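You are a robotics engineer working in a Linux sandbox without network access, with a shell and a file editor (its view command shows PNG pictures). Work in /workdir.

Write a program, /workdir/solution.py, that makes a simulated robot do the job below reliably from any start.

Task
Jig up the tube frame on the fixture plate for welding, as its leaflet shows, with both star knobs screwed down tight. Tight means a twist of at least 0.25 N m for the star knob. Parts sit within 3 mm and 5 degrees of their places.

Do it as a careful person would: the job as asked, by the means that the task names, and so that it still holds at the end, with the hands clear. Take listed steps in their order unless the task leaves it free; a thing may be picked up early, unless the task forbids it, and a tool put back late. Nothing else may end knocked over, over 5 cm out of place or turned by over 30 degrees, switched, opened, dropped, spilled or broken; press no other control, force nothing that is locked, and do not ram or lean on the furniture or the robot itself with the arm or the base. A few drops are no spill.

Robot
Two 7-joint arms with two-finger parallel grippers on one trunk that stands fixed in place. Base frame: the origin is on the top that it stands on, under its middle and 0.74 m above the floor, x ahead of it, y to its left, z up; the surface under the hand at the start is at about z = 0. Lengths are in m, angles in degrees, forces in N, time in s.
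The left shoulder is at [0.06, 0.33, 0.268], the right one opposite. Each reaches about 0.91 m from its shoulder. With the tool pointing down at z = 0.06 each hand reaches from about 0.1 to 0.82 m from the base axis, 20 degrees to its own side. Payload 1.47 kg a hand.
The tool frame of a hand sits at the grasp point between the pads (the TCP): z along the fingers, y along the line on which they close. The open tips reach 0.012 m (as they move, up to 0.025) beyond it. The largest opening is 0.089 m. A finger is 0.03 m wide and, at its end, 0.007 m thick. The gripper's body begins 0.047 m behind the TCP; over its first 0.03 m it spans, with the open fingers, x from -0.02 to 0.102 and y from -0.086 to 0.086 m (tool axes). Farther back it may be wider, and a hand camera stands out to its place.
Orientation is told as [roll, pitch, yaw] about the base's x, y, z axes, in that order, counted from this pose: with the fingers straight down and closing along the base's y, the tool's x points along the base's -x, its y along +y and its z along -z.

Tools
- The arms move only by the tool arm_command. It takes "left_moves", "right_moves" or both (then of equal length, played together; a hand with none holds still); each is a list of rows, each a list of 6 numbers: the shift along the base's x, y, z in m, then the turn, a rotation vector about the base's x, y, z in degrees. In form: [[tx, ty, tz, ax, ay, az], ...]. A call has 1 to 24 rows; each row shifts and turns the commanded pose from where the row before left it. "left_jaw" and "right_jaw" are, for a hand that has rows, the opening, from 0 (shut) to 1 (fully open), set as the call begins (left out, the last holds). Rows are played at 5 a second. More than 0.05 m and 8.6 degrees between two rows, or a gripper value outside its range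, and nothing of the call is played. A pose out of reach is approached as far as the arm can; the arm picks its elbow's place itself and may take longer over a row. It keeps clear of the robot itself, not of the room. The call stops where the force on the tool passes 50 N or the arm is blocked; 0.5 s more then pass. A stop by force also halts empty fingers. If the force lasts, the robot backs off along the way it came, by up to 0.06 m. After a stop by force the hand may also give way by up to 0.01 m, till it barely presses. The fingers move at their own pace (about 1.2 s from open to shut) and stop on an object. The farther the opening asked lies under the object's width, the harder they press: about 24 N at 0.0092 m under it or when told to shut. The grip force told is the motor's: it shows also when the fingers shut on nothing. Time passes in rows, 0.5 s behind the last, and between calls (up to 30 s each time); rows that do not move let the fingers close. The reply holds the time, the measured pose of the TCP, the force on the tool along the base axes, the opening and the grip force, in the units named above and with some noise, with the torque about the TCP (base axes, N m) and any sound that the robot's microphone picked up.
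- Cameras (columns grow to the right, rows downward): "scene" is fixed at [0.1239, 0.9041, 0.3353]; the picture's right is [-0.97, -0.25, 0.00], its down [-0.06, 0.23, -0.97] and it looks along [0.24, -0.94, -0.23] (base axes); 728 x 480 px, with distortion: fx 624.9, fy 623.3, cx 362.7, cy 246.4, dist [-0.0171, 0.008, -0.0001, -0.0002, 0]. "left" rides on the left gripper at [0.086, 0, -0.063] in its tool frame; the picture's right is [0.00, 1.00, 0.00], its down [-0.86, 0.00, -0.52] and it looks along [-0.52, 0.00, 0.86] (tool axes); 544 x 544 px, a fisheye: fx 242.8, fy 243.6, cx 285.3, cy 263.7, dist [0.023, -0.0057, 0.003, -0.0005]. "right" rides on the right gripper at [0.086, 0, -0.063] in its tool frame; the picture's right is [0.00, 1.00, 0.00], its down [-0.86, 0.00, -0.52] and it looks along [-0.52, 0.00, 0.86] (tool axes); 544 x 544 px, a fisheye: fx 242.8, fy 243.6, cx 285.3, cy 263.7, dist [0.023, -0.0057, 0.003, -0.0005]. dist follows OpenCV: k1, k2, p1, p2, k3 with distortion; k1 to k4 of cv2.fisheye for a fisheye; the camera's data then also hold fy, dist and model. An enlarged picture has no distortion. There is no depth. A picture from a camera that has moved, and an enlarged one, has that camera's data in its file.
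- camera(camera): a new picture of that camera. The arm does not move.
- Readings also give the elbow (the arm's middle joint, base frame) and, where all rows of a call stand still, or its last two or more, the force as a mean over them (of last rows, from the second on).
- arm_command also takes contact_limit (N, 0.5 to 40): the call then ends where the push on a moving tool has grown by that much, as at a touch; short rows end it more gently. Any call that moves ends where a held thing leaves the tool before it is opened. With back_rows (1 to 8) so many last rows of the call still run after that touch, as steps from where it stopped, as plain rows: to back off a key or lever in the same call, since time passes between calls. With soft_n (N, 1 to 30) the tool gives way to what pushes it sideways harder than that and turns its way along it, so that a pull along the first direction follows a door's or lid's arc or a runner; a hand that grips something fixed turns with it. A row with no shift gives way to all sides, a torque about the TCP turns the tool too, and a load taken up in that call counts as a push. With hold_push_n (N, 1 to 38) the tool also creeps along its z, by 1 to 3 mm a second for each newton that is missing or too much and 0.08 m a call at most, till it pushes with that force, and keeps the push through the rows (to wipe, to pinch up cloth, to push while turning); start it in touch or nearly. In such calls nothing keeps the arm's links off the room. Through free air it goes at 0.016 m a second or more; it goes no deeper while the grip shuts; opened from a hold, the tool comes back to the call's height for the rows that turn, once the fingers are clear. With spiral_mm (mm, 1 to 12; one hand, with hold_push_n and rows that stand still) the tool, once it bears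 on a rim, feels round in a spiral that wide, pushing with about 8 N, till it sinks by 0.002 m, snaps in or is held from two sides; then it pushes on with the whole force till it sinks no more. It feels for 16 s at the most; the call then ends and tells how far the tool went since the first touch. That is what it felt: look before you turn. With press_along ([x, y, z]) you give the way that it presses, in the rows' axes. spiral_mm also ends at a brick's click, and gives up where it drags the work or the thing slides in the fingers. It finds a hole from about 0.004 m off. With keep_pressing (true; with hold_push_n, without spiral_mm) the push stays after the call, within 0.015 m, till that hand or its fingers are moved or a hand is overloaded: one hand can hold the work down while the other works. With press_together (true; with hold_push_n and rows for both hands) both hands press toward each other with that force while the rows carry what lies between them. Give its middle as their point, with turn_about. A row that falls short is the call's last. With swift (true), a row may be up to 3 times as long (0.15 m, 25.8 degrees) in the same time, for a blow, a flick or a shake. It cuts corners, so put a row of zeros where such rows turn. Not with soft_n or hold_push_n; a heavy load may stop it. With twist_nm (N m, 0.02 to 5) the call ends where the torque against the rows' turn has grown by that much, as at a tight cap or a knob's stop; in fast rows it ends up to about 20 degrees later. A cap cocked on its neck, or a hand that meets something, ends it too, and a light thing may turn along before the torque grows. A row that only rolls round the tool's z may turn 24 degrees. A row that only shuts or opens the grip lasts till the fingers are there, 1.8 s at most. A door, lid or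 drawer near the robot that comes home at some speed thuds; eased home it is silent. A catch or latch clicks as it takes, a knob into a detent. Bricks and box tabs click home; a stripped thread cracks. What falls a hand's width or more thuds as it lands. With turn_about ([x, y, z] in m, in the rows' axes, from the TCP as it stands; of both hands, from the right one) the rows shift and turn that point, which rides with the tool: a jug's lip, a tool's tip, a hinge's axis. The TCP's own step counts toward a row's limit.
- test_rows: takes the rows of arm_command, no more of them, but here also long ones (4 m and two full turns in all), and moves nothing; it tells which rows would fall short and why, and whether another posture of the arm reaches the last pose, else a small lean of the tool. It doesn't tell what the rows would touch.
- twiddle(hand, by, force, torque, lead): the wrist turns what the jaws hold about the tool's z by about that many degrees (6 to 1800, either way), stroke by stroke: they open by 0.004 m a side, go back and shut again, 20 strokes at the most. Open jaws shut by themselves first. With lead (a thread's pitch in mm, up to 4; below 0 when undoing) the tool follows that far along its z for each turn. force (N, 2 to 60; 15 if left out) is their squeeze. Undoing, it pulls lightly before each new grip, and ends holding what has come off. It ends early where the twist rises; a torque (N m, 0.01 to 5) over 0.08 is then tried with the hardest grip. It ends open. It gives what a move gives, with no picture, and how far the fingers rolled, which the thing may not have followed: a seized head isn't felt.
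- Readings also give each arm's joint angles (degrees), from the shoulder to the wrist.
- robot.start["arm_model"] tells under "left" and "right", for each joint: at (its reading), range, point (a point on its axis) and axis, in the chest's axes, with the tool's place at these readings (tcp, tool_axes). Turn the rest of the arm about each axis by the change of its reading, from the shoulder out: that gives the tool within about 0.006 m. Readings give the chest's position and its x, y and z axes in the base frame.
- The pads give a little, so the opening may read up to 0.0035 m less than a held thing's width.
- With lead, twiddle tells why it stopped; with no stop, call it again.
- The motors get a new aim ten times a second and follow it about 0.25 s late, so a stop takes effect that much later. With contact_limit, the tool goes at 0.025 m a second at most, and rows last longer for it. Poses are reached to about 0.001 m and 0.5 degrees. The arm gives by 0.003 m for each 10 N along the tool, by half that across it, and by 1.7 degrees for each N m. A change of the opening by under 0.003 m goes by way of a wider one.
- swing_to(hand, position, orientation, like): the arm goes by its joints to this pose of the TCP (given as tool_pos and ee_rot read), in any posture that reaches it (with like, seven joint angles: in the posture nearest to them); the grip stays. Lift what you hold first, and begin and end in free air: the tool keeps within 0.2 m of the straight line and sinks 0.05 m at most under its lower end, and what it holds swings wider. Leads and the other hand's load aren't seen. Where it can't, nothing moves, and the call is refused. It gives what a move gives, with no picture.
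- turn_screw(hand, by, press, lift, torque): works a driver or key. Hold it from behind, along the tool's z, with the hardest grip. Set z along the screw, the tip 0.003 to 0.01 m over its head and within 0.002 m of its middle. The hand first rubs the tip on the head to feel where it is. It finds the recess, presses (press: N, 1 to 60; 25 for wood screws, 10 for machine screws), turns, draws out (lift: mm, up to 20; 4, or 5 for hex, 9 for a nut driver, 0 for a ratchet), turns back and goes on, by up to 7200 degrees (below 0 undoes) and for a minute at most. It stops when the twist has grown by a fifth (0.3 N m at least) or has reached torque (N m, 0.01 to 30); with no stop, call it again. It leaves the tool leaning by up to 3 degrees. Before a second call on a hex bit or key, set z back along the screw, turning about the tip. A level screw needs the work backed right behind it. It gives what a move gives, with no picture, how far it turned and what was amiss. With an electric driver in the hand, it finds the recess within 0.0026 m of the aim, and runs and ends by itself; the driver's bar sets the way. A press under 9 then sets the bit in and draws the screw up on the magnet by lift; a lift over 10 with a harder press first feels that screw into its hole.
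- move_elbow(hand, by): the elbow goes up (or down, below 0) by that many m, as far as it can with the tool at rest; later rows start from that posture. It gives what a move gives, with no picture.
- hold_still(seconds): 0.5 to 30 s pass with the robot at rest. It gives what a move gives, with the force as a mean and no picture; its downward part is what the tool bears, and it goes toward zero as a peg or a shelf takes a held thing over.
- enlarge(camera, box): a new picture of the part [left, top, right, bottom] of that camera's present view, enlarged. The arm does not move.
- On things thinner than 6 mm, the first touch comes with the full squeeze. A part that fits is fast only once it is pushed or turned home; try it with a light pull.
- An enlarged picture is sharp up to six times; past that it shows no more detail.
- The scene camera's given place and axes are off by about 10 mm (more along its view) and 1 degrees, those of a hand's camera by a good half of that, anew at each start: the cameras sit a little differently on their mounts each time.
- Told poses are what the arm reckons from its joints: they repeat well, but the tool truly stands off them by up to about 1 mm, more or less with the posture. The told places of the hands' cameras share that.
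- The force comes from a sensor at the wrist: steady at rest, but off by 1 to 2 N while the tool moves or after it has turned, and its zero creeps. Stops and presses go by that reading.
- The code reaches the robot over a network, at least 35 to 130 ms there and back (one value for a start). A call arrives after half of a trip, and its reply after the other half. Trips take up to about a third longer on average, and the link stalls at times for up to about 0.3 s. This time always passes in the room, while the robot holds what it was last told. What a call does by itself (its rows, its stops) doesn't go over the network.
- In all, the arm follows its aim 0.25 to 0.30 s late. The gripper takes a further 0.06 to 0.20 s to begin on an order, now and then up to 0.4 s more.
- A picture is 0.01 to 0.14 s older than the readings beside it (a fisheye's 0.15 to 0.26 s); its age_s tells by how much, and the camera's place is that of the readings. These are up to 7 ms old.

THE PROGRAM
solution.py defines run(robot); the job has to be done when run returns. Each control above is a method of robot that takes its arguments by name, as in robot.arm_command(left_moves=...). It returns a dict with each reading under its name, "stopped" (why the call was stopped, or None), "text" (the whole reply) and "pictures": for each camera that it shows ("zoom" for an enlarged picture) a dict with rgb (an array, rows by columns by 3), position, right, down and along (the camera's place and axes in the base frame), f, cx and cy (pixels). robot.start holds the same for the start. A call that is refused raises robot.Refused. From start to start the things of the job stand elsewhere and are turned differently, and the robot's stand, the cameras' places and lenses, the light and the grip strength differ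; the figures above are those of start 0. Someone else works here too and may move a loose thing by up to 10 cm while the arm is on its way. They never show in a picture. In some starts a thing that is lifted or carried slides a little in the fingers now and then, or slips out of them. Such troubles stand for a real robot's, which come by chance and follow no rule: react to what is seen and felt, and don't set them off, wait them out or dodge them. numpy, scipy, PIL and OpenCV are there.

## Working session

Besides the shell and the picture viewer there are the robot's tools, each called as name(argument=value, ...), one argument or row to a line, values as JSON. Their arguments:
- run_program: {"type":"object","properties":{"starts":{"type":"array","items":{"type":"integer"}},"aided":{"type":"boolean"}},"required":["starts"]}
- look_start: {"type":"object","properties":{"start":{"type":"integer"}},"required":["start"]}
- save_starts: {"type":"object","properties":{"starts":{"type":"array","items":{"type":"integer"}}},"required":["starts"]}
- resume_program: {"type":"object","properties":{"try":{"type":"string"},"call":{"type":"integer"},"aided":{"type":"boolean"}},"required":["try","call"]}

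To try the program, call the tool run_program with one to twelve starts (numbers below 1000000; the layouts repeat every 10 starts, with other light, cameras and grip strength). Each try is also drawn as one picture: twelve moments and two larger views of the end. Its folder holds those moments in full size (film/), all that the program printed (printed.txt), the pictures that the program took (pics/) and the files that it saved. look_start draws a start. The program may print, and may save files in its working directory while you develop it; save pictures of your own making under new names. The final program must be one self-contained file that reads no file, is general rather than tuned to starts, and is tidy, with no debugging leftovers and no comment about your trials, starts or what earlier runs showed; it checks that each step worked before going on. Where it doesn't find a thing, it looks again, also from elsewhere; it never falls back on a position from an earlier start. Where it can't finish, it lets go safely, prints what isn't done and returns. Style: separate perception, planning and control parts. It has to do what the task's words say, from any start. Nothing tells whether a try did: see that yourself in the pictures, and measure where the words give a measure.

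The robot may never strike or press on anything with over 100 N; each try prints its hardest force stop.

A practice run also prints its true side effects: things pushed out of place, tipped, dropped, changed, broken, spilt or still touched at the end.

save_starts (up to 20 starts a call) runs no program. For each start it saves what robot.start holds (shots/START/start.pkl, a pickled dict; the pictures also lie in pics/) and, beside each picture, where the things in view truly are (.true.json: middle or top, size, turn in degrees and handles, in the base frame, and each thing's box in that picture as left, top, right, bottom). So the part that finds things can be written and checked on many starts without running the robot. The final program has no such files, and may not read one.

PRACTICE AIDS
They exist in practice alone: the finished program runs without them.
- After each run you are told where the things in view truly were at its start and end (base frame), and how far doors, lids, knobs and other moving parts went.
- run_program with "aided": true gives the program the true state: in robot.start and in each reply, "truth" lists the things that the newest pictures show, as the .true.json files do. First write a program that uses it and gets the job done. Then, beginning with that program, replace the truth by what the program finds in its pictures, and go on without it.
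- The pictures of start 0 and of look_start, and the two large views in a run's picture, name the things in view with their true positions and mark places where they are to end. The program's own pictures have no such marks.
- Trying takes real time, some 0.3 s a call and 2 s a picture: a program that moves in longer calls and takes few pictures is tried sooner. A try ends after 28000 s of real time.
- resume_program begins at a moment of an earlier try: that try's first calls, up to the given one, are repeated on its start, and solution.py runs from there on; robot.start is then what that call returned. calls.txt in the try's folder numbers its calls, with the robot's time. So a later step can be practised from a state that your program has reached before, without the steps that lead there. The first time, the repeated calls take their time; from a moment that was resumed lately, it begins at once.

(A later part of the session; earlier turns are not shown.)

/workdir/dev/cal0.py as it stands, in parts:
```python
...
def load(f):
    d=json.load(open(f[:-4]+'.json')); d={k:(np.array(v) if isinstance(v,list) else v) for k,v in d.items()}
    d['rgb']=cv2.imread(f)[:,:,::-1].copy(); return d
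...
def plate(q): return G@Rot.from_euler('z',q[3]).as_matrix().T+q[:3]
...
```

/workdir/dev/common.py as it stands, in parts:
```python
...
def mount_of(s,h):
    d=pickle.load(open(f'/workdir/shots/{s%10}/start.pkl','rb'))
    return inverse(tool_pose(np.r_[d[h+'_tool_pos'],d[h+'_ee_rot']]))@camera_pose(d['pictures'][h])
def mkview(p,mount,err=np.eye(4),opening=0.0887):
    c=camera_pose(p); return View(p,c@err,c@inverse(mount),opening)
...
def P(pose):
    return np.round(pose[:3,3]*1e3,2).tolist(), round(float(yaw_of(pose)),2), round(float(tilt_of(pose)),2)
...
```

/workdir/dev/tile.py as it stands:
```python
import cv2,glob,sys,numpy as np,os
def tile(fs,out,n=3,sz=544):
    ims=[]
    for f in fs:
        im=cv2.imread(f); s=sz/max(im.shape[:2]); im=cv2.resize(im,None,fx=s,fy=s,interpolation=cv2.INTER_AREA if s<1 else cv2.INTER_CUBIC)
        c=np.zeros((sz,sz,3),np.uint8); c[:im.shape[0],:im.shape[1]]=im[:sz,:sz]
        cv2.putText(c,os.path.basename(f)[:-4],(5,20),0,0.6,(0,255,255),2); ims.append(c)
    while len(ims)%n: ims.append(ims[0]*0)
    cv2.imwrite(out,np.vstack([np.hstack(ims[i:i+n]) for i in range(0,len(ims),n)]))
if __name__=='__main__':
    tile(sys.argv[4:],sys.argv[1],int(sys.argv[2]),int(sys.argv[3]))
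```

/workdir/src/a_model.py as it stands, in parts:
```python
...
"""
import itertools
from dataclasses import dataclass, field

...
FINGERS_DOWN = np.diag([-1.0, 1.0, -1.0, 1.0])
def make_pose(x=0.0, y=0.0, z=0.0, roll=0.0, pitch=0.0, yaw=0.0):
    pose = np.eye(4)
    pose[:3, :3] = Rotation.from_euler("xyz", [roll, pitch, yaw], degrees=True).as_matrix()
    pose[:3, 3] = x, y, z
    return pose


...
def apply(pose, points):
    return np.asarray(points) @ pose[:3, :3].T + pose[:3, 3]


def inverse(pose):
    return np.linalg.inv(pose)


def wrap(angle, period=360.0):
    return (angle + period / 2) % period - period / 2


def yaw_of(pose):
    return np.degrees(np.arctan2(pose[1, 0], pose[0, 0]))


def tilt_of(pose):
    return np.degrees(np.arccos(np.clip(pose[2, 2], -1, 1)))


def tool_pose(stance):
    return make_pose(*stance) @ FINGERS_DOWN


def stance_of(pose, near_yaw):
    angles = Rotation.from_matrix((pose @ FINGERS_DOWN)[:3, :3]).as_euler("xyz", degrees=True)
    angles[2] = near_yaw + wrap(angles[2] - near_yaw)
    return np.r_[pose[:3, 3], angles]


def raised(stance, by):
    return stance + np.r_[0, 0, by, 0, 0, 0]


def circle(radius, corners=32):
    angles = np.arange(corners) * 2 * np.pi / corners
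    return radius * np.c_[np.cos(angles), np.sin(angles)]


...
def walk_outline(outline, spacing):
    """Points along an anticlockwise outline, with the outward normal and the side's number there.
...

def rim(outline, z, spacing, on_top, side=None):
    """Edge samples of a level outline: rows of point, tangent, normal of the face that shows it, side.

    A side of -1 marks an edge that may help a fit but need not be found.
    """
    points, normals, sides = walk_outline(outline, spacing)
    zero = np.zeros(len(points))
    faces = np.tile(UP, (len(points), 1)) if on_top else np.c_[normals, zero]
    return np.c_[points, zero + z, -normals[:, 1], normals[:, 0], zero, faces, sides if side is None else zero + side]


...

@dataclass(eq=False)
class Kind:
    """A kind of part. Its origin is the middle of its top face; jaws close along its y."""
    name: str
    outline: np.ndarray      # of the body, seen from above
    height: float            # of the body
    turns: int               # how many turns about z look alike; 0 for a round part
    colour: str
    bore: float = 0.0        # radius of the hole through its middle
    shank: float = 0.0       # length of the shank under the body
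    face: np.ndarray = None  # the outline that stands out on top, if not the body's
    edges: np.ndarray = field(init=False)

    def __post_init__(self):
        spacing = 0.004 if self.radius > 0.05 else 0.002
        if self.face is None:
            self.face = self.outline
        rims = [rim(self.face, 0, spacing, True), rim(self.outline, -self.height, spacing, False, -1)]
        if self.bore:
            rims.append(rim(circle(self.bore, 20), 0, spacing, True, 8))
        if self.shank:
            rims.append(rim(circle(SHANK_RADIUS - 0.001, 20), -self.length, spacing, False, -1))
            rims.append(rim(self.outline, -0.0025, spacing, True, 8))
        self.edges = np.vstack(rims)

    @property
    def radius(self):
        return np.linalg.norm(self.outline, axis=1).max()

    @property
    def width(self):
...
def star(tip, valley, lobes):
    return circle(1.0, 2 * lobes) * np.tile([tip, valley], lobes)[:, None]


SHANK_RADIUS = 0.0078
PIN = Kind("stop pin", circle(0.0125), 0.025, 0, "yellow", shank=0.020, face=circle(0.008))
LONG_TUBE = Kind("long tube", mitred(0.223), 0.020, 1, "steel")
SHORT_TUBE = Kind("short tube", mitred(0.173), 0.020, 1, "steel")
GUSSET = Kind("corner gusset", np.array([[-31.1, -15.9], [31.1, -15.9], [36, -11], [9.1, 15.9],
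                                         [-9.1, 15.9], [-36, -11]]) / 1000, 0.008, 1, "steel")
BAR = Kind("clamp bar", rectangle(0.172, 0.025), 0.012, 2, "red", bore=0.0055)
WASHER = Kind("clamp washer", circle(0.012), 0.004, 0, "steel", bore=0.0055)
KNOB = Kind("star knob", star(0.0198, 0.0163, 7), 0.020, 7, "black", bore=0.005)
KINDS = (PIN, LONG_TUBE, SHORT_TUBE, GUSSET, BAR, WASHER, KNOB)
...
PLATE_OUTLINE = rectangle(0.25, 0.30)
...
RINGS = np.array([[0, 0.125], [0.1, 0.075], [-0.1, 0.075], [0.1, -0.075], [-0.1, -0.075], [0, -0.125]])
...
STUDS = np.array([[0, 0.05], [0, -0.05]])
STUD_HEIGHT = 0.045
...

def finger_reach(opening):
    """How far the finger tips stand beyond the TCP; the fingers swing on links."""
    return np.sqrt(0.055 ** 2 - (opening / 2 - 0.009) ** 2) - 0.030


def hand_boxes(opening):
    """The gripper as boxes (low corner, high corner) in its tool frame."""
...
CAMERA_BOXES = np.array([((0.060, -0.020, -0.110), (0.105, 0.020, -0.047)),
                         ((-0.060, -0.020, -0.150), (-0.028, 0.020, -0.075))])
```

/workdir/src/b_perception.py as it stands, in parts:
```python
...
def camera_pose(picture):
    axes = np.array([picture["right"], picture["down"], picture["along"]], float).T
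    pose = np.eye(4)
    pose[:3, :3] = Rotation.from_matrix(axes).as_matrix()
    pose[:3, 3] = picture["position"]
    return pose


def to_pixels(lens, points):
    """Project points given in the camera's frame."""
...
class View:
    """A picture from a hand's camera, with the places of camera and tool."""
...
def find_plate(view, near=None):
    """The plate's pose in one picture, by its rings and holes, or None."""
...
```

View /workdir/dev/a.png

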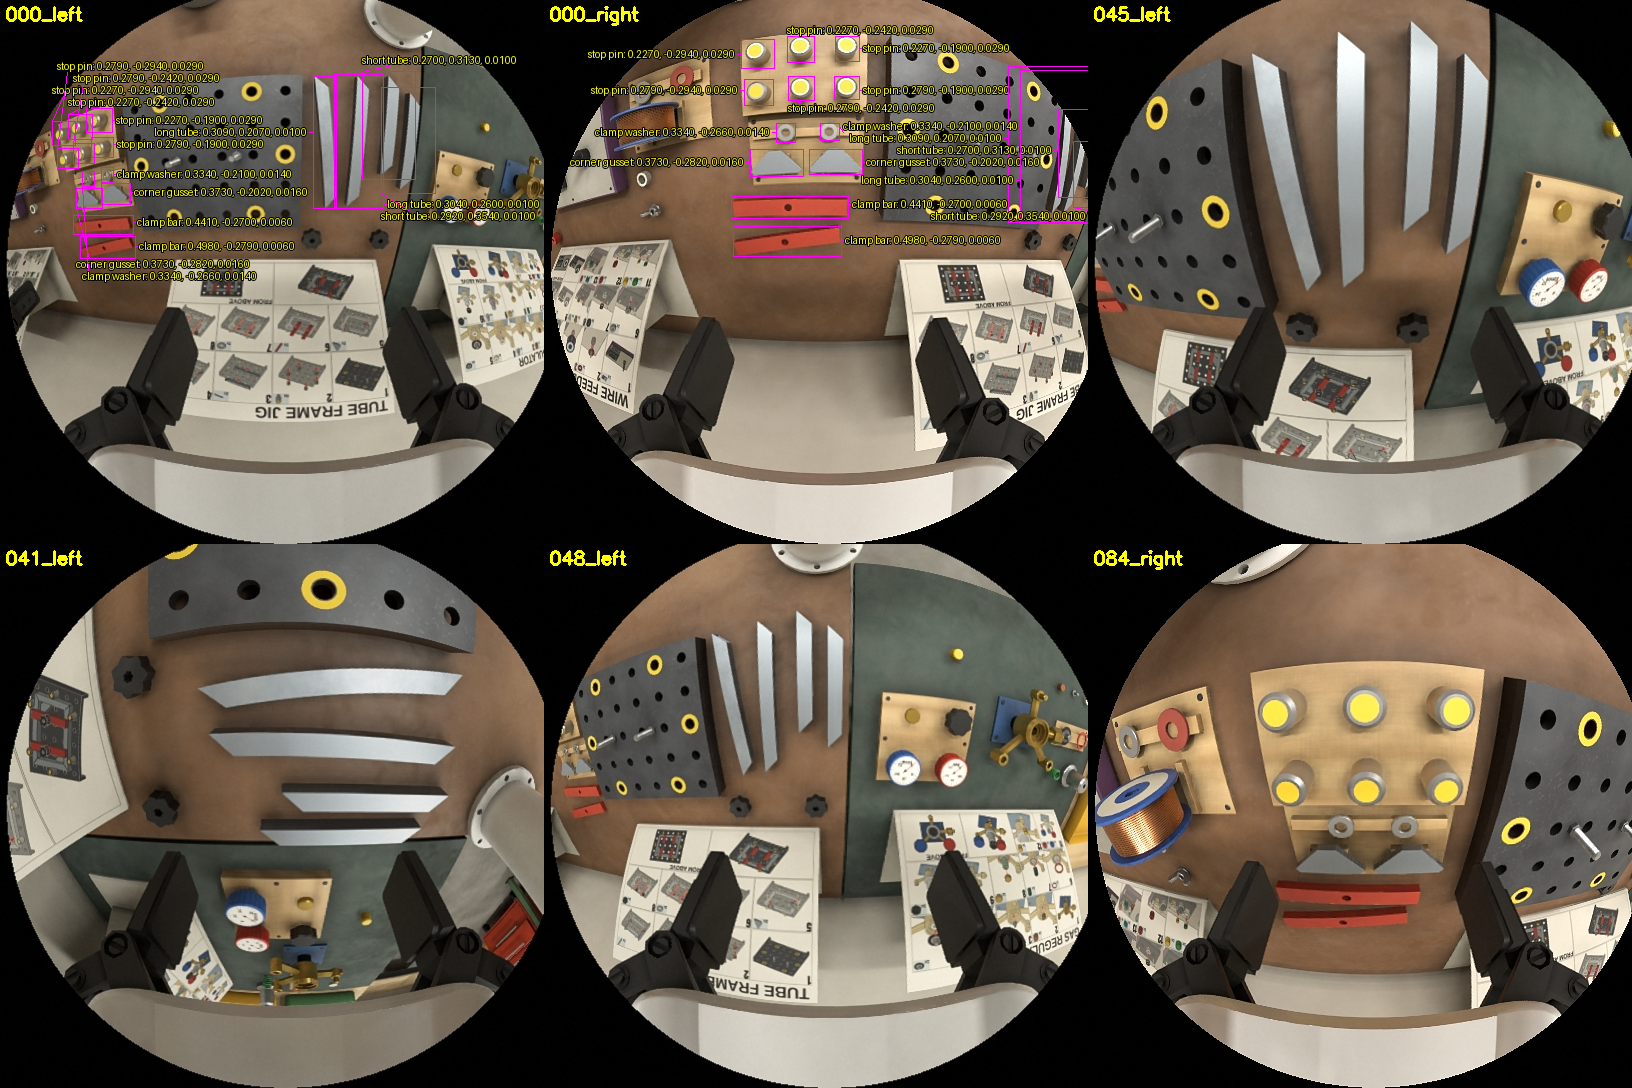

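```bash
cd /workdir && python3 - <<'EOF'
import json,glob
for s in range(10):
    seen={}
    for f in sorted(glob.glob(f'shots/{s}/pics/*.true.json')):
        d=json.load(open(f))
        if s==0 and 'left' in f: print(json.dumps(d)[:900])
        items=d if isinstance(d,list) else d.get('things',d)
        for t in items:
            p=t.get('middle') or t.get('top')
            seen[(t['name'],tuple(round(x,3) for x in p))]=t.get('turn')
    print(s,'; '.join(f"{k[0].split()[-1][:3]}{k[0][0]} {k[1][0]:.3f},{k[1][1]:.3f},{v}" for k,v in sorted(seen.items()) ))
EOF
cat > dev/t3.py <<'EOF'
exec(open('/workdir/dev/common.py').read())
for s in range(10):
    d=pickle.load(open(f'/workdir/shots/{s}/start.pkl','rb'))
    for h in ('left','right'):
        v=mkview(d['pictures'][h],mount_of(s,h))
        t=time.time(); p=find_plate(v); print(s,h,None if p is None else P(p),round(time.time()-t,2))
EOF
python3 dev/t3.py
```

```text
{"time_s": 0.0, "things": [{"name": "stop pin", "centre": [0.227, -0.19, 0.029], "size": [0.025, 0.025, 0.045], "yaw": -90.0, "tilt": 0, "foot_top_z": [0.006, 0.051], "box": [86, 108, 112, 132]}, {"name": "stop pin", "centre": [0.227, -0.242, 0.029], "size": [0.025, 0.025, 0.045], "yaw": -90.0, "tilt": 0, "foot_top_z": [0.006, 0.051], "box": [68, 114, 92, 139]}, {"name": "stop pin", "centre": [0.227, -0.294, 0.029], "size": [0.025, 0.025, 0.045], "yaw": -90.0, "tilt": 0, "foot_top_z": [0.006, 0.051], "box": [52, 121, 75, 145]}, {"name": "stop pin", "centre": [0.279, -0.19, 0.029], "size": [0.025, 0.025, 0.045], "yaw": -90.0, "tilt": 0, "foot_top_z": [0.006, 0.051], "box": [91, 137, 113, 157]}, {"name": "stop pin", "centre": [0.279, -0.242, 0.029], "size": [0.025, 0.025, 0.045], "yaw": -90.0, "tilt": 0, "foot_top_z": [0.006, 0.051], "box": [73, 143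, 94, 163]}, {"name": "stop pin", "centre
0 left ([316.11, 19.42, 37.75], -0.01, 0.4) 0.36
0 right ([319.72, 12.74, 40.96], 0.24, 0.89) 0.35
1 left ([323.96, 15.25, 29.07], 0.04, 0.81) 0.35
1 right ([323.52, 17.98, 32.31], -0.11, 0.78) 0.35
2 left ([331.42, 11.47, 36.8], 0.12, 0.59) 0.36
2 right ([332.05, 19.31, 34.91], 0.25, 0.7) 0.36
3 left ([319.31, 9.69, 43.81], 0.37, 0.74) 0.34
3 right ([334.14, 17.25, 31.87], -0.42, 0.63) 0.36
4 left ([333.39, 8.33, 33.02], -0.32, 0.92) 0.35
4 right ([333.59, 14.72, 18.07], -0.13, 0.66) 0.35
5 left ([329.35, 119.3, 30.64], -0.18, 0.13) 0.35
5 right ([321.94, 114.18, 37.37], 0.25, 0.74) 0.33
6 left ([315.92, 13.04, 35.33], 0.11, 0.41) 0.33
6 right ([331.43, 10.46, 22.71], -0.4, 0.75) 0.3
7 left ([320.63, 7.15, 34.81], -0.36, 0.43) 0.31
7 right ([327.23, 17.97, 37.42], -0.46, 0.83) 0.37
8 left ([331.68, 12.92, 30.9], 0.33, 1.17) 0.32
8 right ([326.12, 18.6, 26.82], 0.24, 0.36) 0.31
9 left ([332.99, 9.07, 34.01], 0.44, 0.39) 0.31
9 right ([324.27, 26.65, 33.64], -0.04, 1.06) 0.31Traceback (most recent call last):
  File "<stdin>", line 10, in <module>
TypeError: 'NoneType' object is not iterable
```

```bash
cd /workdir && python3 dev/tile.py dev/a.png 4 480 shots/{0,1,2,3,4,5,6,7,8,9}/pics/000_left.png shots/{5,3}/pics/000_right.png
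```

```text
(no output)
```

View /workdir/dev/a.png

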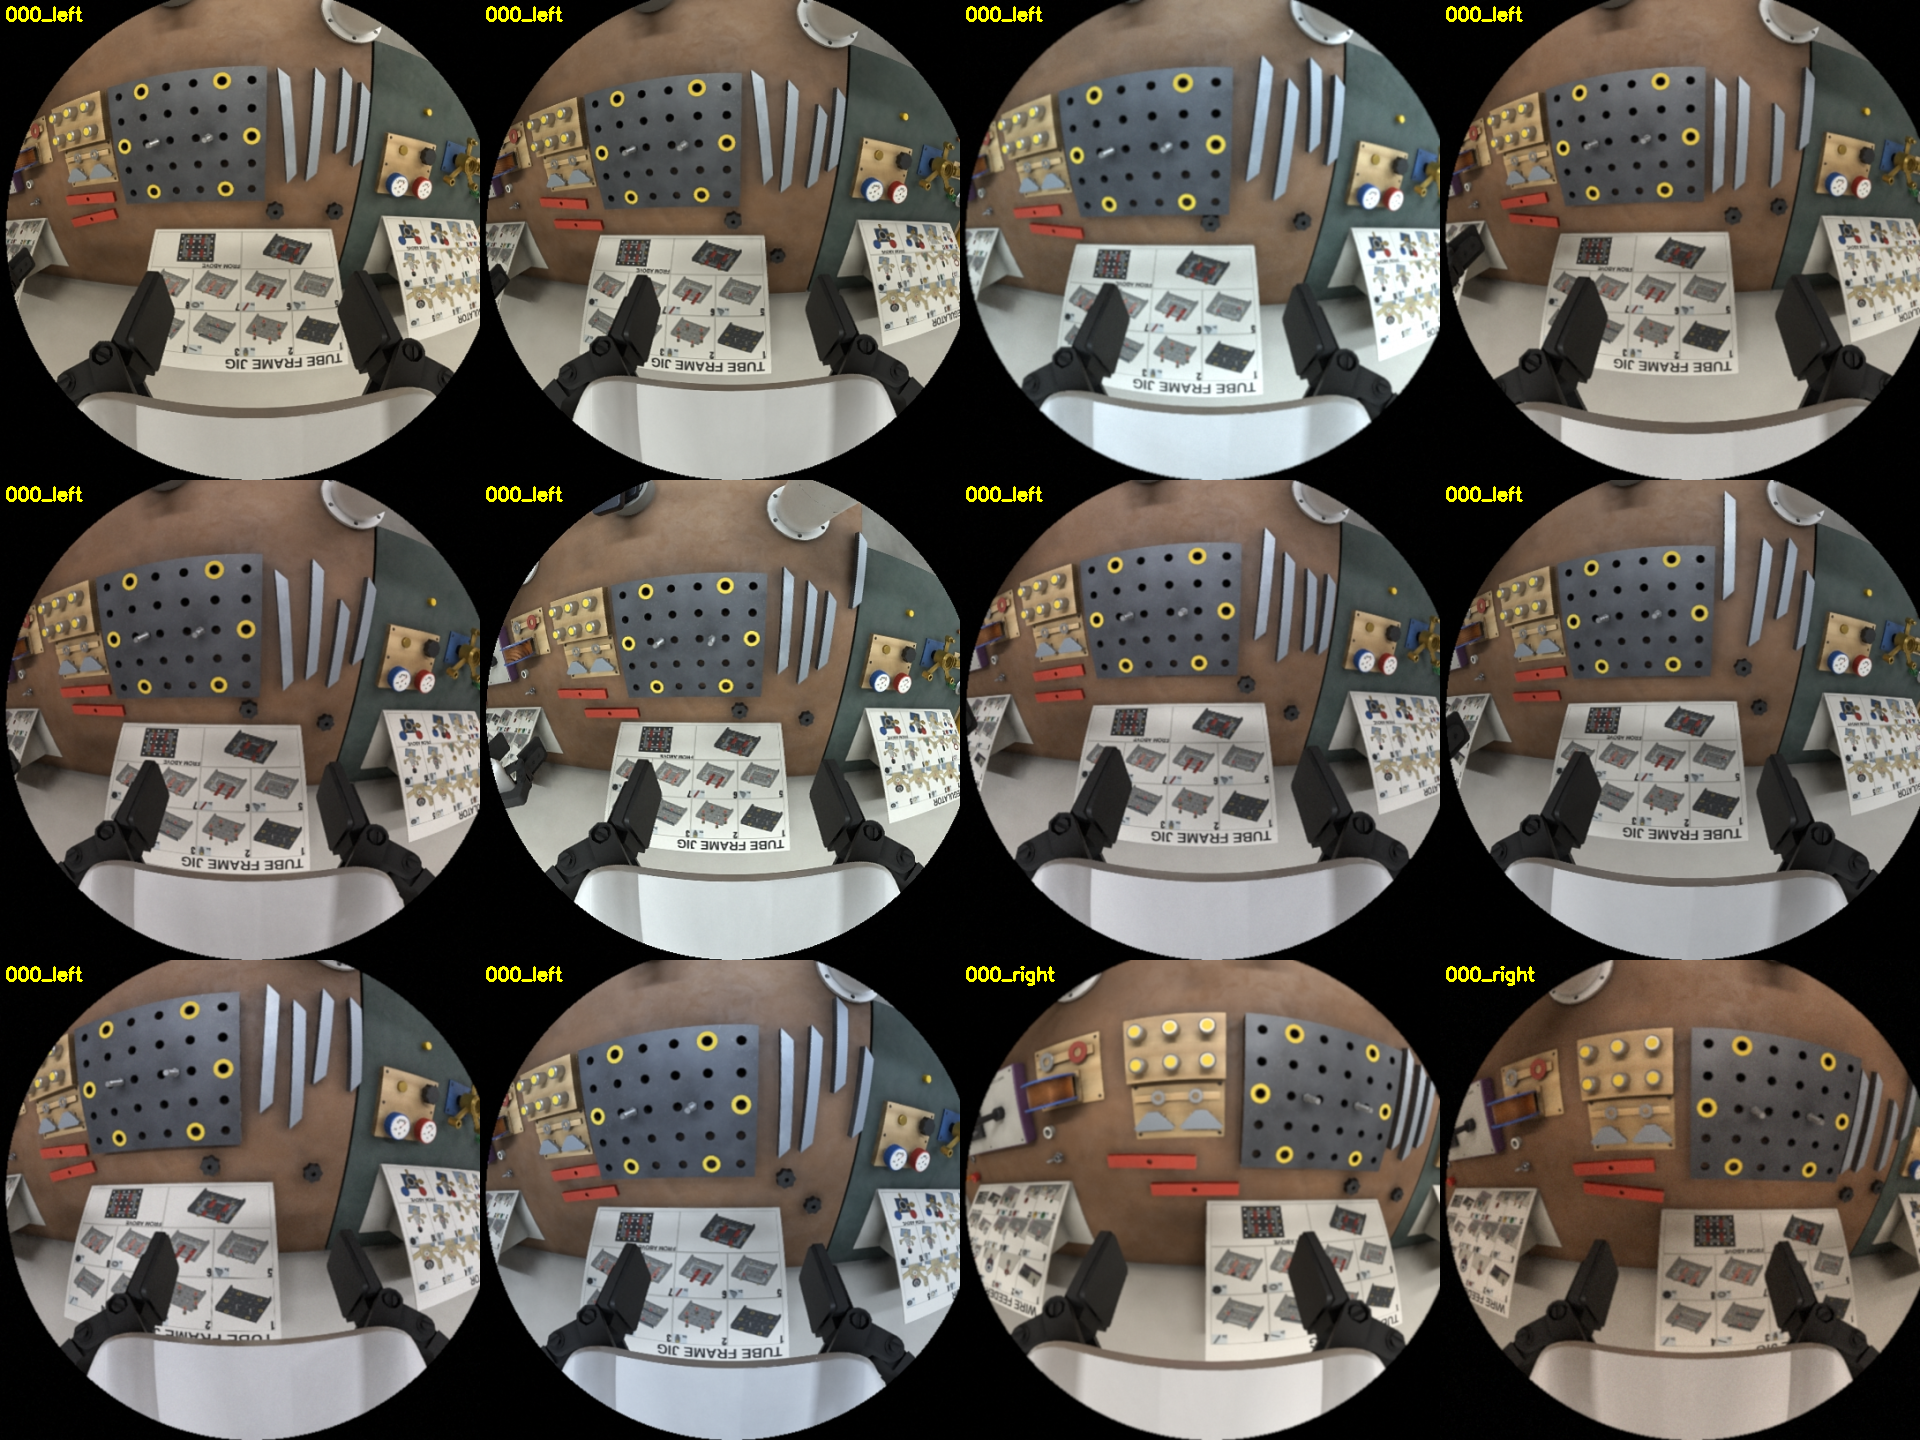

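```bash
cd /workdir && python3 - <<'EOF'
import re
s=open('src/a_model.py').read()
s=s.replace('''    colour: str
    bore: float''','''    colour: str
    grip_depth: float        # how far below its top the finger tips take it
    entry: float             # how far above its place it may first touch the jig
    bore: float''')
s=s.replace('''    edges: np.ndarray = field(init=False)
''','''    edges: np.ndarray = field(init=False)
    cloud: np.ndarray = field(init=False)
''')
s=s.replace('''        self.edges = np.vstack(rims)
''','''        self.edges = np.vstack(rims)
        self.cloud = np.vstack([cover(self.outline, 0), cover(self.outline, -self.height)])
''')
s=s.replace('''    return circle(1.0, 2 * lobes) * np.tile([tip, valley], lobes)[:, None]
''','''    """A lobed outline with one tip on its y axis."""
    return circle(1.0, 2 * lobes)[:, ::-1] * [-1, 1] * np.tile([tip, valley], lobes)[:, None]
''')
s=s.replace('0, "yellow", shank','0, "yellow", 0.020, 0.020, shank')
s=s.replace('0.020, 1, "steel")','0.020, 1, "steel", 0.017, 0.025)')
s=s.replace('0.008, 1, "steel")','0.008, 1, "steel", 0.007, 0.020)')
s=s.replace('"red", bore','"red", 0.010, 0.025, bore')
s=s.replace('0, "steel", bore','0, "steel", 0.0035, 0.013, bore')
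s=s.replace('"black", bore','"black", 0.015, 0.009, bore')
s=s.replace('''def rim(outline''','''def cover(outline, z, spacing=0.003):
    """Points that cover a level outline and its inside."""
    steps = [np.arange(low, high, spacing) for low, high in zip(outline.min(0), outline.max(0))]
    inside = [spot for spot in itertools.product(*steps) if cv2.pointPolygonTest(np.float32(outline), spot, False) > 0]
    spots = np.vstack([outline, walk_outline(outline, spacing)[0], *inside])
    return np.c_[spots, np.full(len(spots), z)]


def rim(outline''')
s=s.replace('''def finger_reach''','''@dataclass(eq=False)
class Part:
    kind: Kind
    pose: np.ndarray

    @property
    def cloud(self):
        return apply(self.pose, self.kind.cloud)


def leaflet_places():
    """Every part at its place in the plate's frame, in the leaflet's order."""
    ends = (make_pose(), make_pose(yaw=180))
    corner = make_pose(0.067, -0.092, GUSSET.height, yaw=-135)
    on_studs = ((BAR, 0.032), (WASHER, 0.036), (KNOB, 0.056))
    return ([Part(PIN, make_pose(*ring, PIN.height)) for ring in RINGS]
            + [Part(LONG_TUBE, end @ make_pose(-0.0771, 0, LONG_TUBE.height, yaw=-90)) for end in ends]
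            + [Part(SHORT_TUBE, end @ make_pose(0, -0.1021, SHORT_TUBE.height)) for end in ends]
            + [Part(GUSSET, end @ corner @ make_pose(y=-0.0249)) for end in ends]
            + [Part(kind, make_pose(*stud, z)) for kind, z in on_studs for stud in STUDS])


# ======================================================================================
# The robot's hand
# ======================================================================================

FULL_OPENING = 0.0887


def finger_reach''')
s=s.replace("import itertools\n","import itertools\n")
open('src/a_model.py','w').write(s)
EOF
cat > src/c_planning.py <<'EOF'


# ======================================================================================
# Planning
# ======================================================================================

YAW_RANGE = {"left": (-50, 300), "right": (-300, 50)}
ARM_FEET = {"left": (0.06, 0.33), "right": (0.06, -0.33)}
FINGER_GAP = 0.003       # beside a part, as the fingers come down
RELEASE_GAP = 0.002      # beside a part, as they let go
GUSSET_SETBACK = 0.017   # a gusset is set down this far short of its corner, which has no room for a finger
TRAVEL_HEIGHT = 0.105    # of the lowest point of the hand and its load


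def fixed_obstacles(plate, leaflet_foot):
    """Points on the plate with its studs, on the arms' feet and on the leaning leaflet."""
    studs = [cover(circle(radius) + stud, z) for stud in STUDS
             for radius, z in ((0.0081, 0.005), (0.005, 0.015), (0.005, 0.03), (0.005, STUD_HEIGHT))]
    clouds = [apply(plate, np.vstack([cover(PLATE_OUTLINE, 0, 0.005), *studs]))]
    clouds += [np.c_[circle(0.063, 64) + foot, np.full(64, z)]
               for foot in ARM_FEET.values() for z in np.arange(0.01, 0.25, 0.01)]
    y, z = np.meshgrid(np.arange(-0.6, 0.6, 0.008), np.arange(0.004, 0.28, 0.008))
    clouds.append(np.c_[leaflet_foot + 0.5 * z.ravel(), y.ravel(), z.ravel()])
    return np.vstack(clouds)


def clearance(tool, opening, obstacles):
    """The gap between the hand and the obstacles that stand higher than its finger tips."""
    tips = apply(tool, [[x, 0, finger_reach(opening)] for x in (-0.0155, 0.0155)])
    local = apply(inverse(tool), obstacles[obstacles[:, 2] > tips[:, 2].min()])
    local = local[np.all(np.abs(local) < [0.12, 0.1, 0.16], axis=1)]
    gap = 0.02
    for low, high in np.vstack([hand_boxes(opening), CAMERA_BOXES]):
        beyond = np.maximum(low - local, local - high)
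        gaps = np.linalg.norm(np.maximum(beyond, 0), axis=1) + np.minimum(beyond.max(1), 0)
        gap = gaps.min(initial=gap)
    return gap


def crowding(tool, opening, obstacles):
    return (max(0.0, 0.008 - clearance(tool, opening, obstacles)) / 0.001) ** 2


def alike(part):
    """The poses in which a part looks the same."""
    count = part.kind.turns or 12
    return [part.pose @ make_pose(yaw=360 * k / count) for k in range(count)]


def grasps(kind):
    """Poses of the tool in a part's frame, each with what it costs in steadiness."""
    long = kind.radius > 0.05
    shifts = (0, 0.018, -0.018, 0.036, -0.036, 0.05, -0.05) if long else (0,)
    leans = (0, 12, -12, 24, -24) if long or kind is PIN else (0,)
    middle = (kind.outline[:, 1].min() + kind.outline[:, 1].max()) / 2
    for shift, lean, turn in itertools.product(shifts, leans, (0, 180) if kind.turns % 2 else (0,)):
        depth = kind.grip_depth - 0.0155 * abs(np.sin(np.radians(lean)))
        tips = make_pose(shift, middle, -depth, pitch=lean, yaw=turn)
        yield tips @ make_pose(z=finger_reach(kind.width)) @ FINGERS_DOWN, 200 * abs(shift) + 0.8 * abs(lean)


def stances_for(tool, side):
    """The stances that give a tool pose within the wrist's range."""
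    low, high = YAW_RANGE[side]
    stance = stance_of(tool, (low + high) / 2)
    return [stance] if low <= stance[5] <= high else []


def plan_transfers(part, place, obstacles, side, yaw):
    """Ways to move a part to its place, best first: (grasp, stance to take it, stance to put it)."""
    kind, options = part.kind, []
    for grasp, cost in grasps(kind):
        takes, puts = ([(crowding(pose @ grasp, kind.width + 2 * gap, obstacles), stance)
                        for pose in alike(where) for stance in stances_for(pose @ grasp, side)]
                       for where, gap in ((part, FINGER_GAP), (place, RELEASE_GAP)))
        for (take_cost, take), (put_cost, put) in itertools.product(takes, puts):
            turning = 0.02 * (abs(take[5] - yaw) + abs(put[5] - take[5]))
            options.append((cost + take_cost + put_cost + turning, grasp, take, put))
    return [option[1:] for option in sorted(options, key=lambda option: option[0])]


def plan_gusset_push(gusset, place, obstacles, side, yaw):
    """Ways to push a gusset home with shut fingers, best first: (first stance, last stance)."""
    behind, options = GUSSET.outline[:, 1].min() - 0.007, []
    for across, turn in itertools.product((-0.009, -0.006, 0.006, 0.009), (0, 180)):
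        z = finger_reach(0) - GUSSET.grip_depth + 0.0005
        first = gusset.pose @ make_pose(across, behind - 0.003, z, yaw=turn) @ FINGERS_DOWN
        last = place.pose @ make_pose(across, behind + 0.004, z, yaw=turn) @ FINGERS_DOWN
        options += [(crowding(first, 0, obstacles) + 0.02 * abs(stance[5] - yaw), stance, stance_of(last, stance[5]))
                    for stance in stances_for(first, side)]
    return [option[1:] for option in sorted(options, key=lambda option: option[0])]


def aloft(stance, load=0.0):
    """The stance at travelling height, with a load that hangs this far below the finger tips."""
    return raised(stance, TRAVEL_HEIGHT + finger_reach(0.02) + load - stance[2])


def calibration_stances(plate, side):
    """Stances whose cameras see the whole plate from different sides and slants."""
    sign = 1 if side == "left" else -1
    stances = []
    for pitch, yaw in ((25, 0), (0, 90), (25, 90), (0, 180)):
        offset = make_pose(yaw=sign * yaw)[:3, 0] * (0.02 - 0.0036 * pitch)
        stances.append(np.r_[plate[:3, 3] + offset + [0, 0, 0.16], 0, pitch, sign * yaw])
    return stances


def survey_stances(plate, side):
    """Stances that look over the table on one side of the plate."""
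    sign = 1 if side == "left" else -1
    x, y = plate[:2, 3]
    return [np.array([x + dx, y + sign * dy, 0.2, 0, 0, 0]) for dx, dy in ((0.02, 0.2), (0.14, 0.24), (0.04, 0.32))]


def rest_stance(plate, side):
    sign = 1 if side == "left" else -1
    return np.array([0.36, plate[1, 3] + sign * 0.4, 0.28, 0, 0, 0])


def misplacement(part, pose):
    """How far a pose is from a part's: in metres, and in degrees of turn or tilt."""
    offset = inverse(part.pose) @ pose
    turn = abs(wrap(yaw_of(offset), 360 / part.kind.turns)) if part.kind.turns else 0.0
    return np.linalg.norm(offset[:3, 3]), max(turn, tilt_of(offset))
EOF
cat > src/d_control.py <<'EOF'


# ======================================================================================
# Control
# ======================================================================================

STILL = [0.0] * 6
MOST_ROWS = 24


class Mishap(Exception):
    """A step did not go as planned."""


class Arm:
    """One arm with its hand and camera. Its stances are told in the frame that both arms share."""

    def __init__(self, robot, side):
        self.robot, self.side = robot, side
        self.reply = robot.start
        self.frame = np.eye(4)      # the shared frame, as this arm reckons it
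        self.yaw = self.reading("ee_rot")[2]
        self.mount = inverse(self.tool) @ camera_pose(robot.start["pictures"][side])
        self.mount_error = np.eye(4)
        self.lens = robot.start["pictures"][side]

    def reading(self, name):
        return np.asarray(self.reply[f"{self.side}_{name}"], float)

    @property
    def tool(self):
        return inverse(self.frame) @ tool_pose(np.r_[self.reading("tool_pos"), self.reading("ee_rot")])

    @property
    def stance(self):
        return stance_of(self.tool, self.yaw)

    @property
    def opening(self):
        return float(self.reading("opening"))

    def waypoints(self, stances, step, turn):
        """The way from the present stance through the given ones, cut into short steps."""
        way = [self.stance]
        for stance in stances:
            change = stance - way[-1]
            count = int(max(np.linalg.norm(change[:3]) / step, np.linalg.norm(change[3:]) / turn)) + 1
            way += list(np.linspace(way[-1], stance, count + 1)[1:])
        return way

    def rows(self, way):
        poses = [self.frame @ tool_pose(stance) for stance in way]
        return [np.r_[b[:3, 3] - a[:3, 3], Rotation.from_matrix(b[:3, :3] @ a[:3, :3].T).as_rotvec(degrees=True)].tolist()
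                for a, b in zip(poses, poses[1:])]

    def command(self, rows, opening=None, **options):
        """Play rows; returns why they were stopped, if they were."""
        if opening is not None:
            options[f"{self.side}_jaw"] = float(np.clip(opening / FULL_OPENING, 0, 1))
        self.reply = self.robot.arm_command(**{f"{self.side}_moves": rows}, **options)
        return self.reply["stopped"]

    def can_reach(self, *stances):
        rows = self.rows(self.waypoints(stances, 1.0, 90))
        return f"{self.side} hand would fall short" not in self.robot.test_rows(**{f"{self.side}_moves": rows})

    def follow(self, stances, step, rest=0, opening=None, **options):
        """Go through the stances and stand for `rest` rows; returns why that was stopped, if it was."""
        way = self.waypoints(stances, step, 8.0)
        way += [way[-1]] * rest
        for first in range(0, len(way) - 1, MOST_ROWS):
            leg = way[first:first + MOST_ROWS + 1]
            stopped = self.command(self.rows(leg), None if first else opening, **options)
            self.yaw = (min(stance[5] for stance in leg) + max(stance[5] for stance in leg)) / 2
            self.yaw = self.stance[5]
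            if stopped:
                return stopped
        return None

    def move(self, *stances, step=0.04, rest=0, opening=None):
        """Go through free air."""
        stopped = self.follow(stances, step, rest, opening)
        if stopped or np.linalg.norm(self.stance[:3] - stances[-1][:3]) > 0.01:
            raise Mishap(f"the {self.side} arm did not get through: {stopped}")

    def feel(self, *stances, force=5.0):
        """Go slowly, up to a touch; returns how far short of the last stance that ended."""
        self.follow(stances, 0.005, contact_limit=force)
        return np.linalg.norm(self.stance[:3] - stances[-1][:3])

    def travel(self, stance, opening=None, rest=0):
        """Take the empty hand up to travelling height, across, and to the stance."""
        here = self.stance
        way = [aloft(end) for end in (here, stance) if end[2] < aloft(end)[2]]
        if way and here[2] < way[0][2] and np.allclose(way[0][:2], here[:2]) and opening is not None:
            self.move(way.pop(0))
        self.move(*way, stance, opening=opening, rest=rest)

    def grip(self, opening):
        self.command([STILL], opening)

    def view(self, picture):
        camera = inverse(self.frame) @ camera_pose(picture)
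        error = self.tool @ self.mount @ self.mount_error @ inverse(self.tool @ self.mount)
        return View(picture, error @ camera, self.tool, self.opening)

    def look(self):
        self.reply = self.robot.camera(camera=self.side)
        return self.view(self.reply["pictures"][self.side])

    def look_at(self, point, radius):
        """A picture of what lies within the radius of a point, enlarged where that is small."""
        local = apply(inverse(self.tool @ self.mount @ self.mount_error), point)
        half = max(45.0, self.lens["f"] * radius / np.linalg.norm(local))
        column, row = to_pixels(self.lens, local)
        box = [round(float(edge)) for edge in (column - half, row - half, column + half, row + half)]
        if half > 130 or min(box) < 0 or max(box) > len(self.lens["rgb"]):
            return self.look()
        self.reply = self.robot.enlarge(camera=self.side, box=box)
        return self.view(self.reply["pictures"]["zoom"])
EOF
grep -n "b.go('left'\|b.go('right'" runs/005_start0/*.py 2>/dev/null | head -30; ls runs/005_start0; head -30 runs/005_start0/printed.txt | cut -c1-200; cat runs/005_start0/pics/024_zoom.json; echo;  cat runs/005_start0/pics/023_left.json; head -20 runs/005_start0/calls.txt | cut -c1-200
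```

```text
36:    b.go('right',[0.35,-0.35,0.3])
38:        b.go('left',p,r); pic=shot('left')
40:    b.go('left',[0.31,0.15,0.11],(0,0,-45)); pic=shot('left'); b.zoom('left',pic,[0.31,0.05,0.06],50)
41:    b.go('left',[0.45,0.2,0.12],(0,0,0)); pic=shot('left'); b.zoom('left',pic,[0.47,0.16,0.01],50)
42:    b.go('left',[0.45,0.2,0.12],(0,0,90)); pic=shot('left'); b.zoom('left',pic,[0.47,0.16,0.01],50)
43:    b.go('left',[0.35,0.28,0.15],(0,0,90)); pic=shot('left')
44:    b.go('left',[0.35,0.28,0.15],(0,0,0)); pic=shot('left')
45:    b.go('left',[0.35,0.35,0.3],(0,0,0)); pic=shot('left')
47:        b.go('right',p,r); pic=shot('right')
48:    b.go('right',[0.40,-0.24,0.12],(0,0,0)); pic=shot('right'); b.zoom('right',pic,[0.36,-0.24,0.015],90); b.zoom('right',pic,[0.44,-0.27,0.015],90)
49:    b.go('right',[0.36,-0.26,0.12],(0,0,-90)); pic=shot('right'); b.zoom('right',pic,[0.36,-0.24,0.015],90)
50:    b.go('right',[0.29,-0.24,0.13],(0,0,0)); pic=shot('right'); b.zoom('right',pic,[0.255,-0.24,0.04],110)
51:    b.go('right',[0.42,0.03,0.22],(0,0,0)); pic=shot('right'); b.zoom('right',pic,[0.565,0.03,0.045],40);
52:    b.go('right',[0.42,0.2,0.22],(0,0,0)); pic=shot('right'); b.zoom('right',pic,[0.60,0.25,0.11],50);
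calls.txt
film
film.png
pics
printed.txt
solution.py
right [ 0.35 -0.35  0.3 ] (0, 0, 0) -> [0.3495, -0.3502, 0.3001] [0.0, 0.0, 0.1] None 1.8
left [0.36 0.   0.2 ] (0, 0, 0) -> [0.3597, -0.0004, 0.2] [0.1, 0.0, 0.0] None 4.0
left [0.31 0.05 0.17] (0, 0, 90) -> [0.3091, 0.0502, 0.1699] [-0.3, 0.0, 90.2] None 8.5
left [0.26 0.   0.2 ] (0, 0, 180) -> [0.2586, -0.0002, 0.2003] [-0.1, 0.1, 179.8] None 13.1
left [0.31 0.02 0.2 ] (0, 25, 90) -> [0.3091, 0.0199, 0.2004] [-0.3, 24.8, 90.1] None 17.7
left [0.34 0.   0.2 ] (0, 25, 0) -> [0.3395, -0.0003, 0.2] [0.1, 25.1, 0.1] None 22.2
left [0.36 0.05 0.13] (0, 0, 0) -> [0.3595, 0.0499, 0.1296] [-0.2, 0.1, -0.2] None 25.2
left [0.31 0.15 0.11] (0, 0, -45) -> [0.3094, 0.1497, 0.11] [-0.2, -0.1, -44.9] None 28.6
left [0.45 0.2  0.12] (0, 0, 0) -> [0.4498, 0.1998, 0.1203] [0.0, -0.1, 0.0] None 32.0
left [0.45 0.2  0.12] (0, 0, 90) -> [0.4496, 0.1996, 0.1203] [-0.1, -0.1, 89.8] None 36.7
left [0.35 0.28 0.15] (0, 0, 90) -> [0.3494, 0.28, 0.1504] [-0.1, 0.0, 89.8] None 39.7
left [0.35 0.28 0.15] (0, 0, 0) -> [0.3494, 0.2799, 0.1502] [-0.1, 0.0, -0.2] None 44.3
left [0.35 0.35 0.3 ] (0, 0, 0) -> [0.3492, 0.3492, 0.3006] [-0.1, 0.0, -0.1] None 47.4
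right [0.36 0.   0.2 ] (0, 0, 0) -> [0.3594, -0.0005, 0.2002] [-0.1, 0.0, 0.1] None 51.6
right [ 0.31 -0.05  0.17] (0, 0, -90) -> [0.3091, -0.051, 0.1701] [0.1, 0.1, -89.9] None 56.2
right [0.26 0.   0.2 ] (0, 0, -180) -> [0.2592, -0.0004, 0.2] [0.1, -0.1, -179.9] None 60.7
right [ 0.31 -0.02  0.2 ] (0, 25, -90) -> [0.3094, -0.0213, 0.2001] [0.0, 25.0, -90.1] None 65.3
right [0.34 0.   0.2 ] (0, 25, 0) -> [0.3391, -0.0009, 0.2006] [0.1, 25.0, 0.0] None 69.9
right [ 0.36 -0.05  0.13] (0, 0, 0) -> [0.3593, -0.0506, 0.1303] [0.1, 0.0, 0.0] None 72.8
right [ 0.4  -0.24  0.12] (0, 0, 0) -> [0.3991, -0.2408, 0.12] [0.2, 0.0, -0.1] None 76.0
right [ 0.36 -0.26  0.12] (0, 0, -90) -> [0.3596, -0.2605, 0.1202] [0.1, 0.1, -90.1] None 80.7
right [ 0.29 -0.24  0.13] (0, 0, 0) -> [0.2899, -0.24, 0.1299] [0.0, -0.1, 0.0] None 85.3
right [0.42 0.03 0.22] (0, 0, 0) -> [0.42, 0.0304, 0.2191] [0.0, -0.1, 0.0] None 89.1
right [0.42 0.2  0.22] (0, 0, 0) -> [0.4198, 0.1122, 0.2192] [0.1, 0.1, -0.2] None 91.6
{"position": [0.2738, 0.0516, 0.1942], "right": [0.0038, 1.0, -0.0024], "down": [0.8561, -0.002, 0.5169], "along": [0.5168, -0.0041, -0.8561], "f": 1185.5, "cx": 284.3, "cy": 634.8, "age_s": 0.207}
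{"position": [0.2738, 0.0516, 0.1942], "right": [0.0038, 1.0, -0.0024], "down": [0.8561, -0.002, 0.5168], "along": [0.5168, -0.0041, -0.8561], "f": 242.8, "cx": 285.3, "cy": 263.7, "fy": 243.6, "dist": [0.023, -0.0057, 0.003, -0.0005], "model": "fisheye", "age_s": 0.214}1 1.8 s arm_command
2 4.0 s arm_command
3 5.1 s hold_still
4 5.2 s camera
5 8.5 s arm_command
6 9.7 s hold_still
7 9.7 s camera
8 13.1 s arm_command
9 14.3 s hold_still
10 14.3 s camera
11 17.7 s arm_command
12 18.8 s hold_still
13 18.9 s camera
14 22.2 s arm_command
15 23.4 s hold_still
16 23.4 s camera
17 25.2 s arm_command
18 26.4 s hold_still
19 26.4 s camera
20 26.4 s enlarge
```

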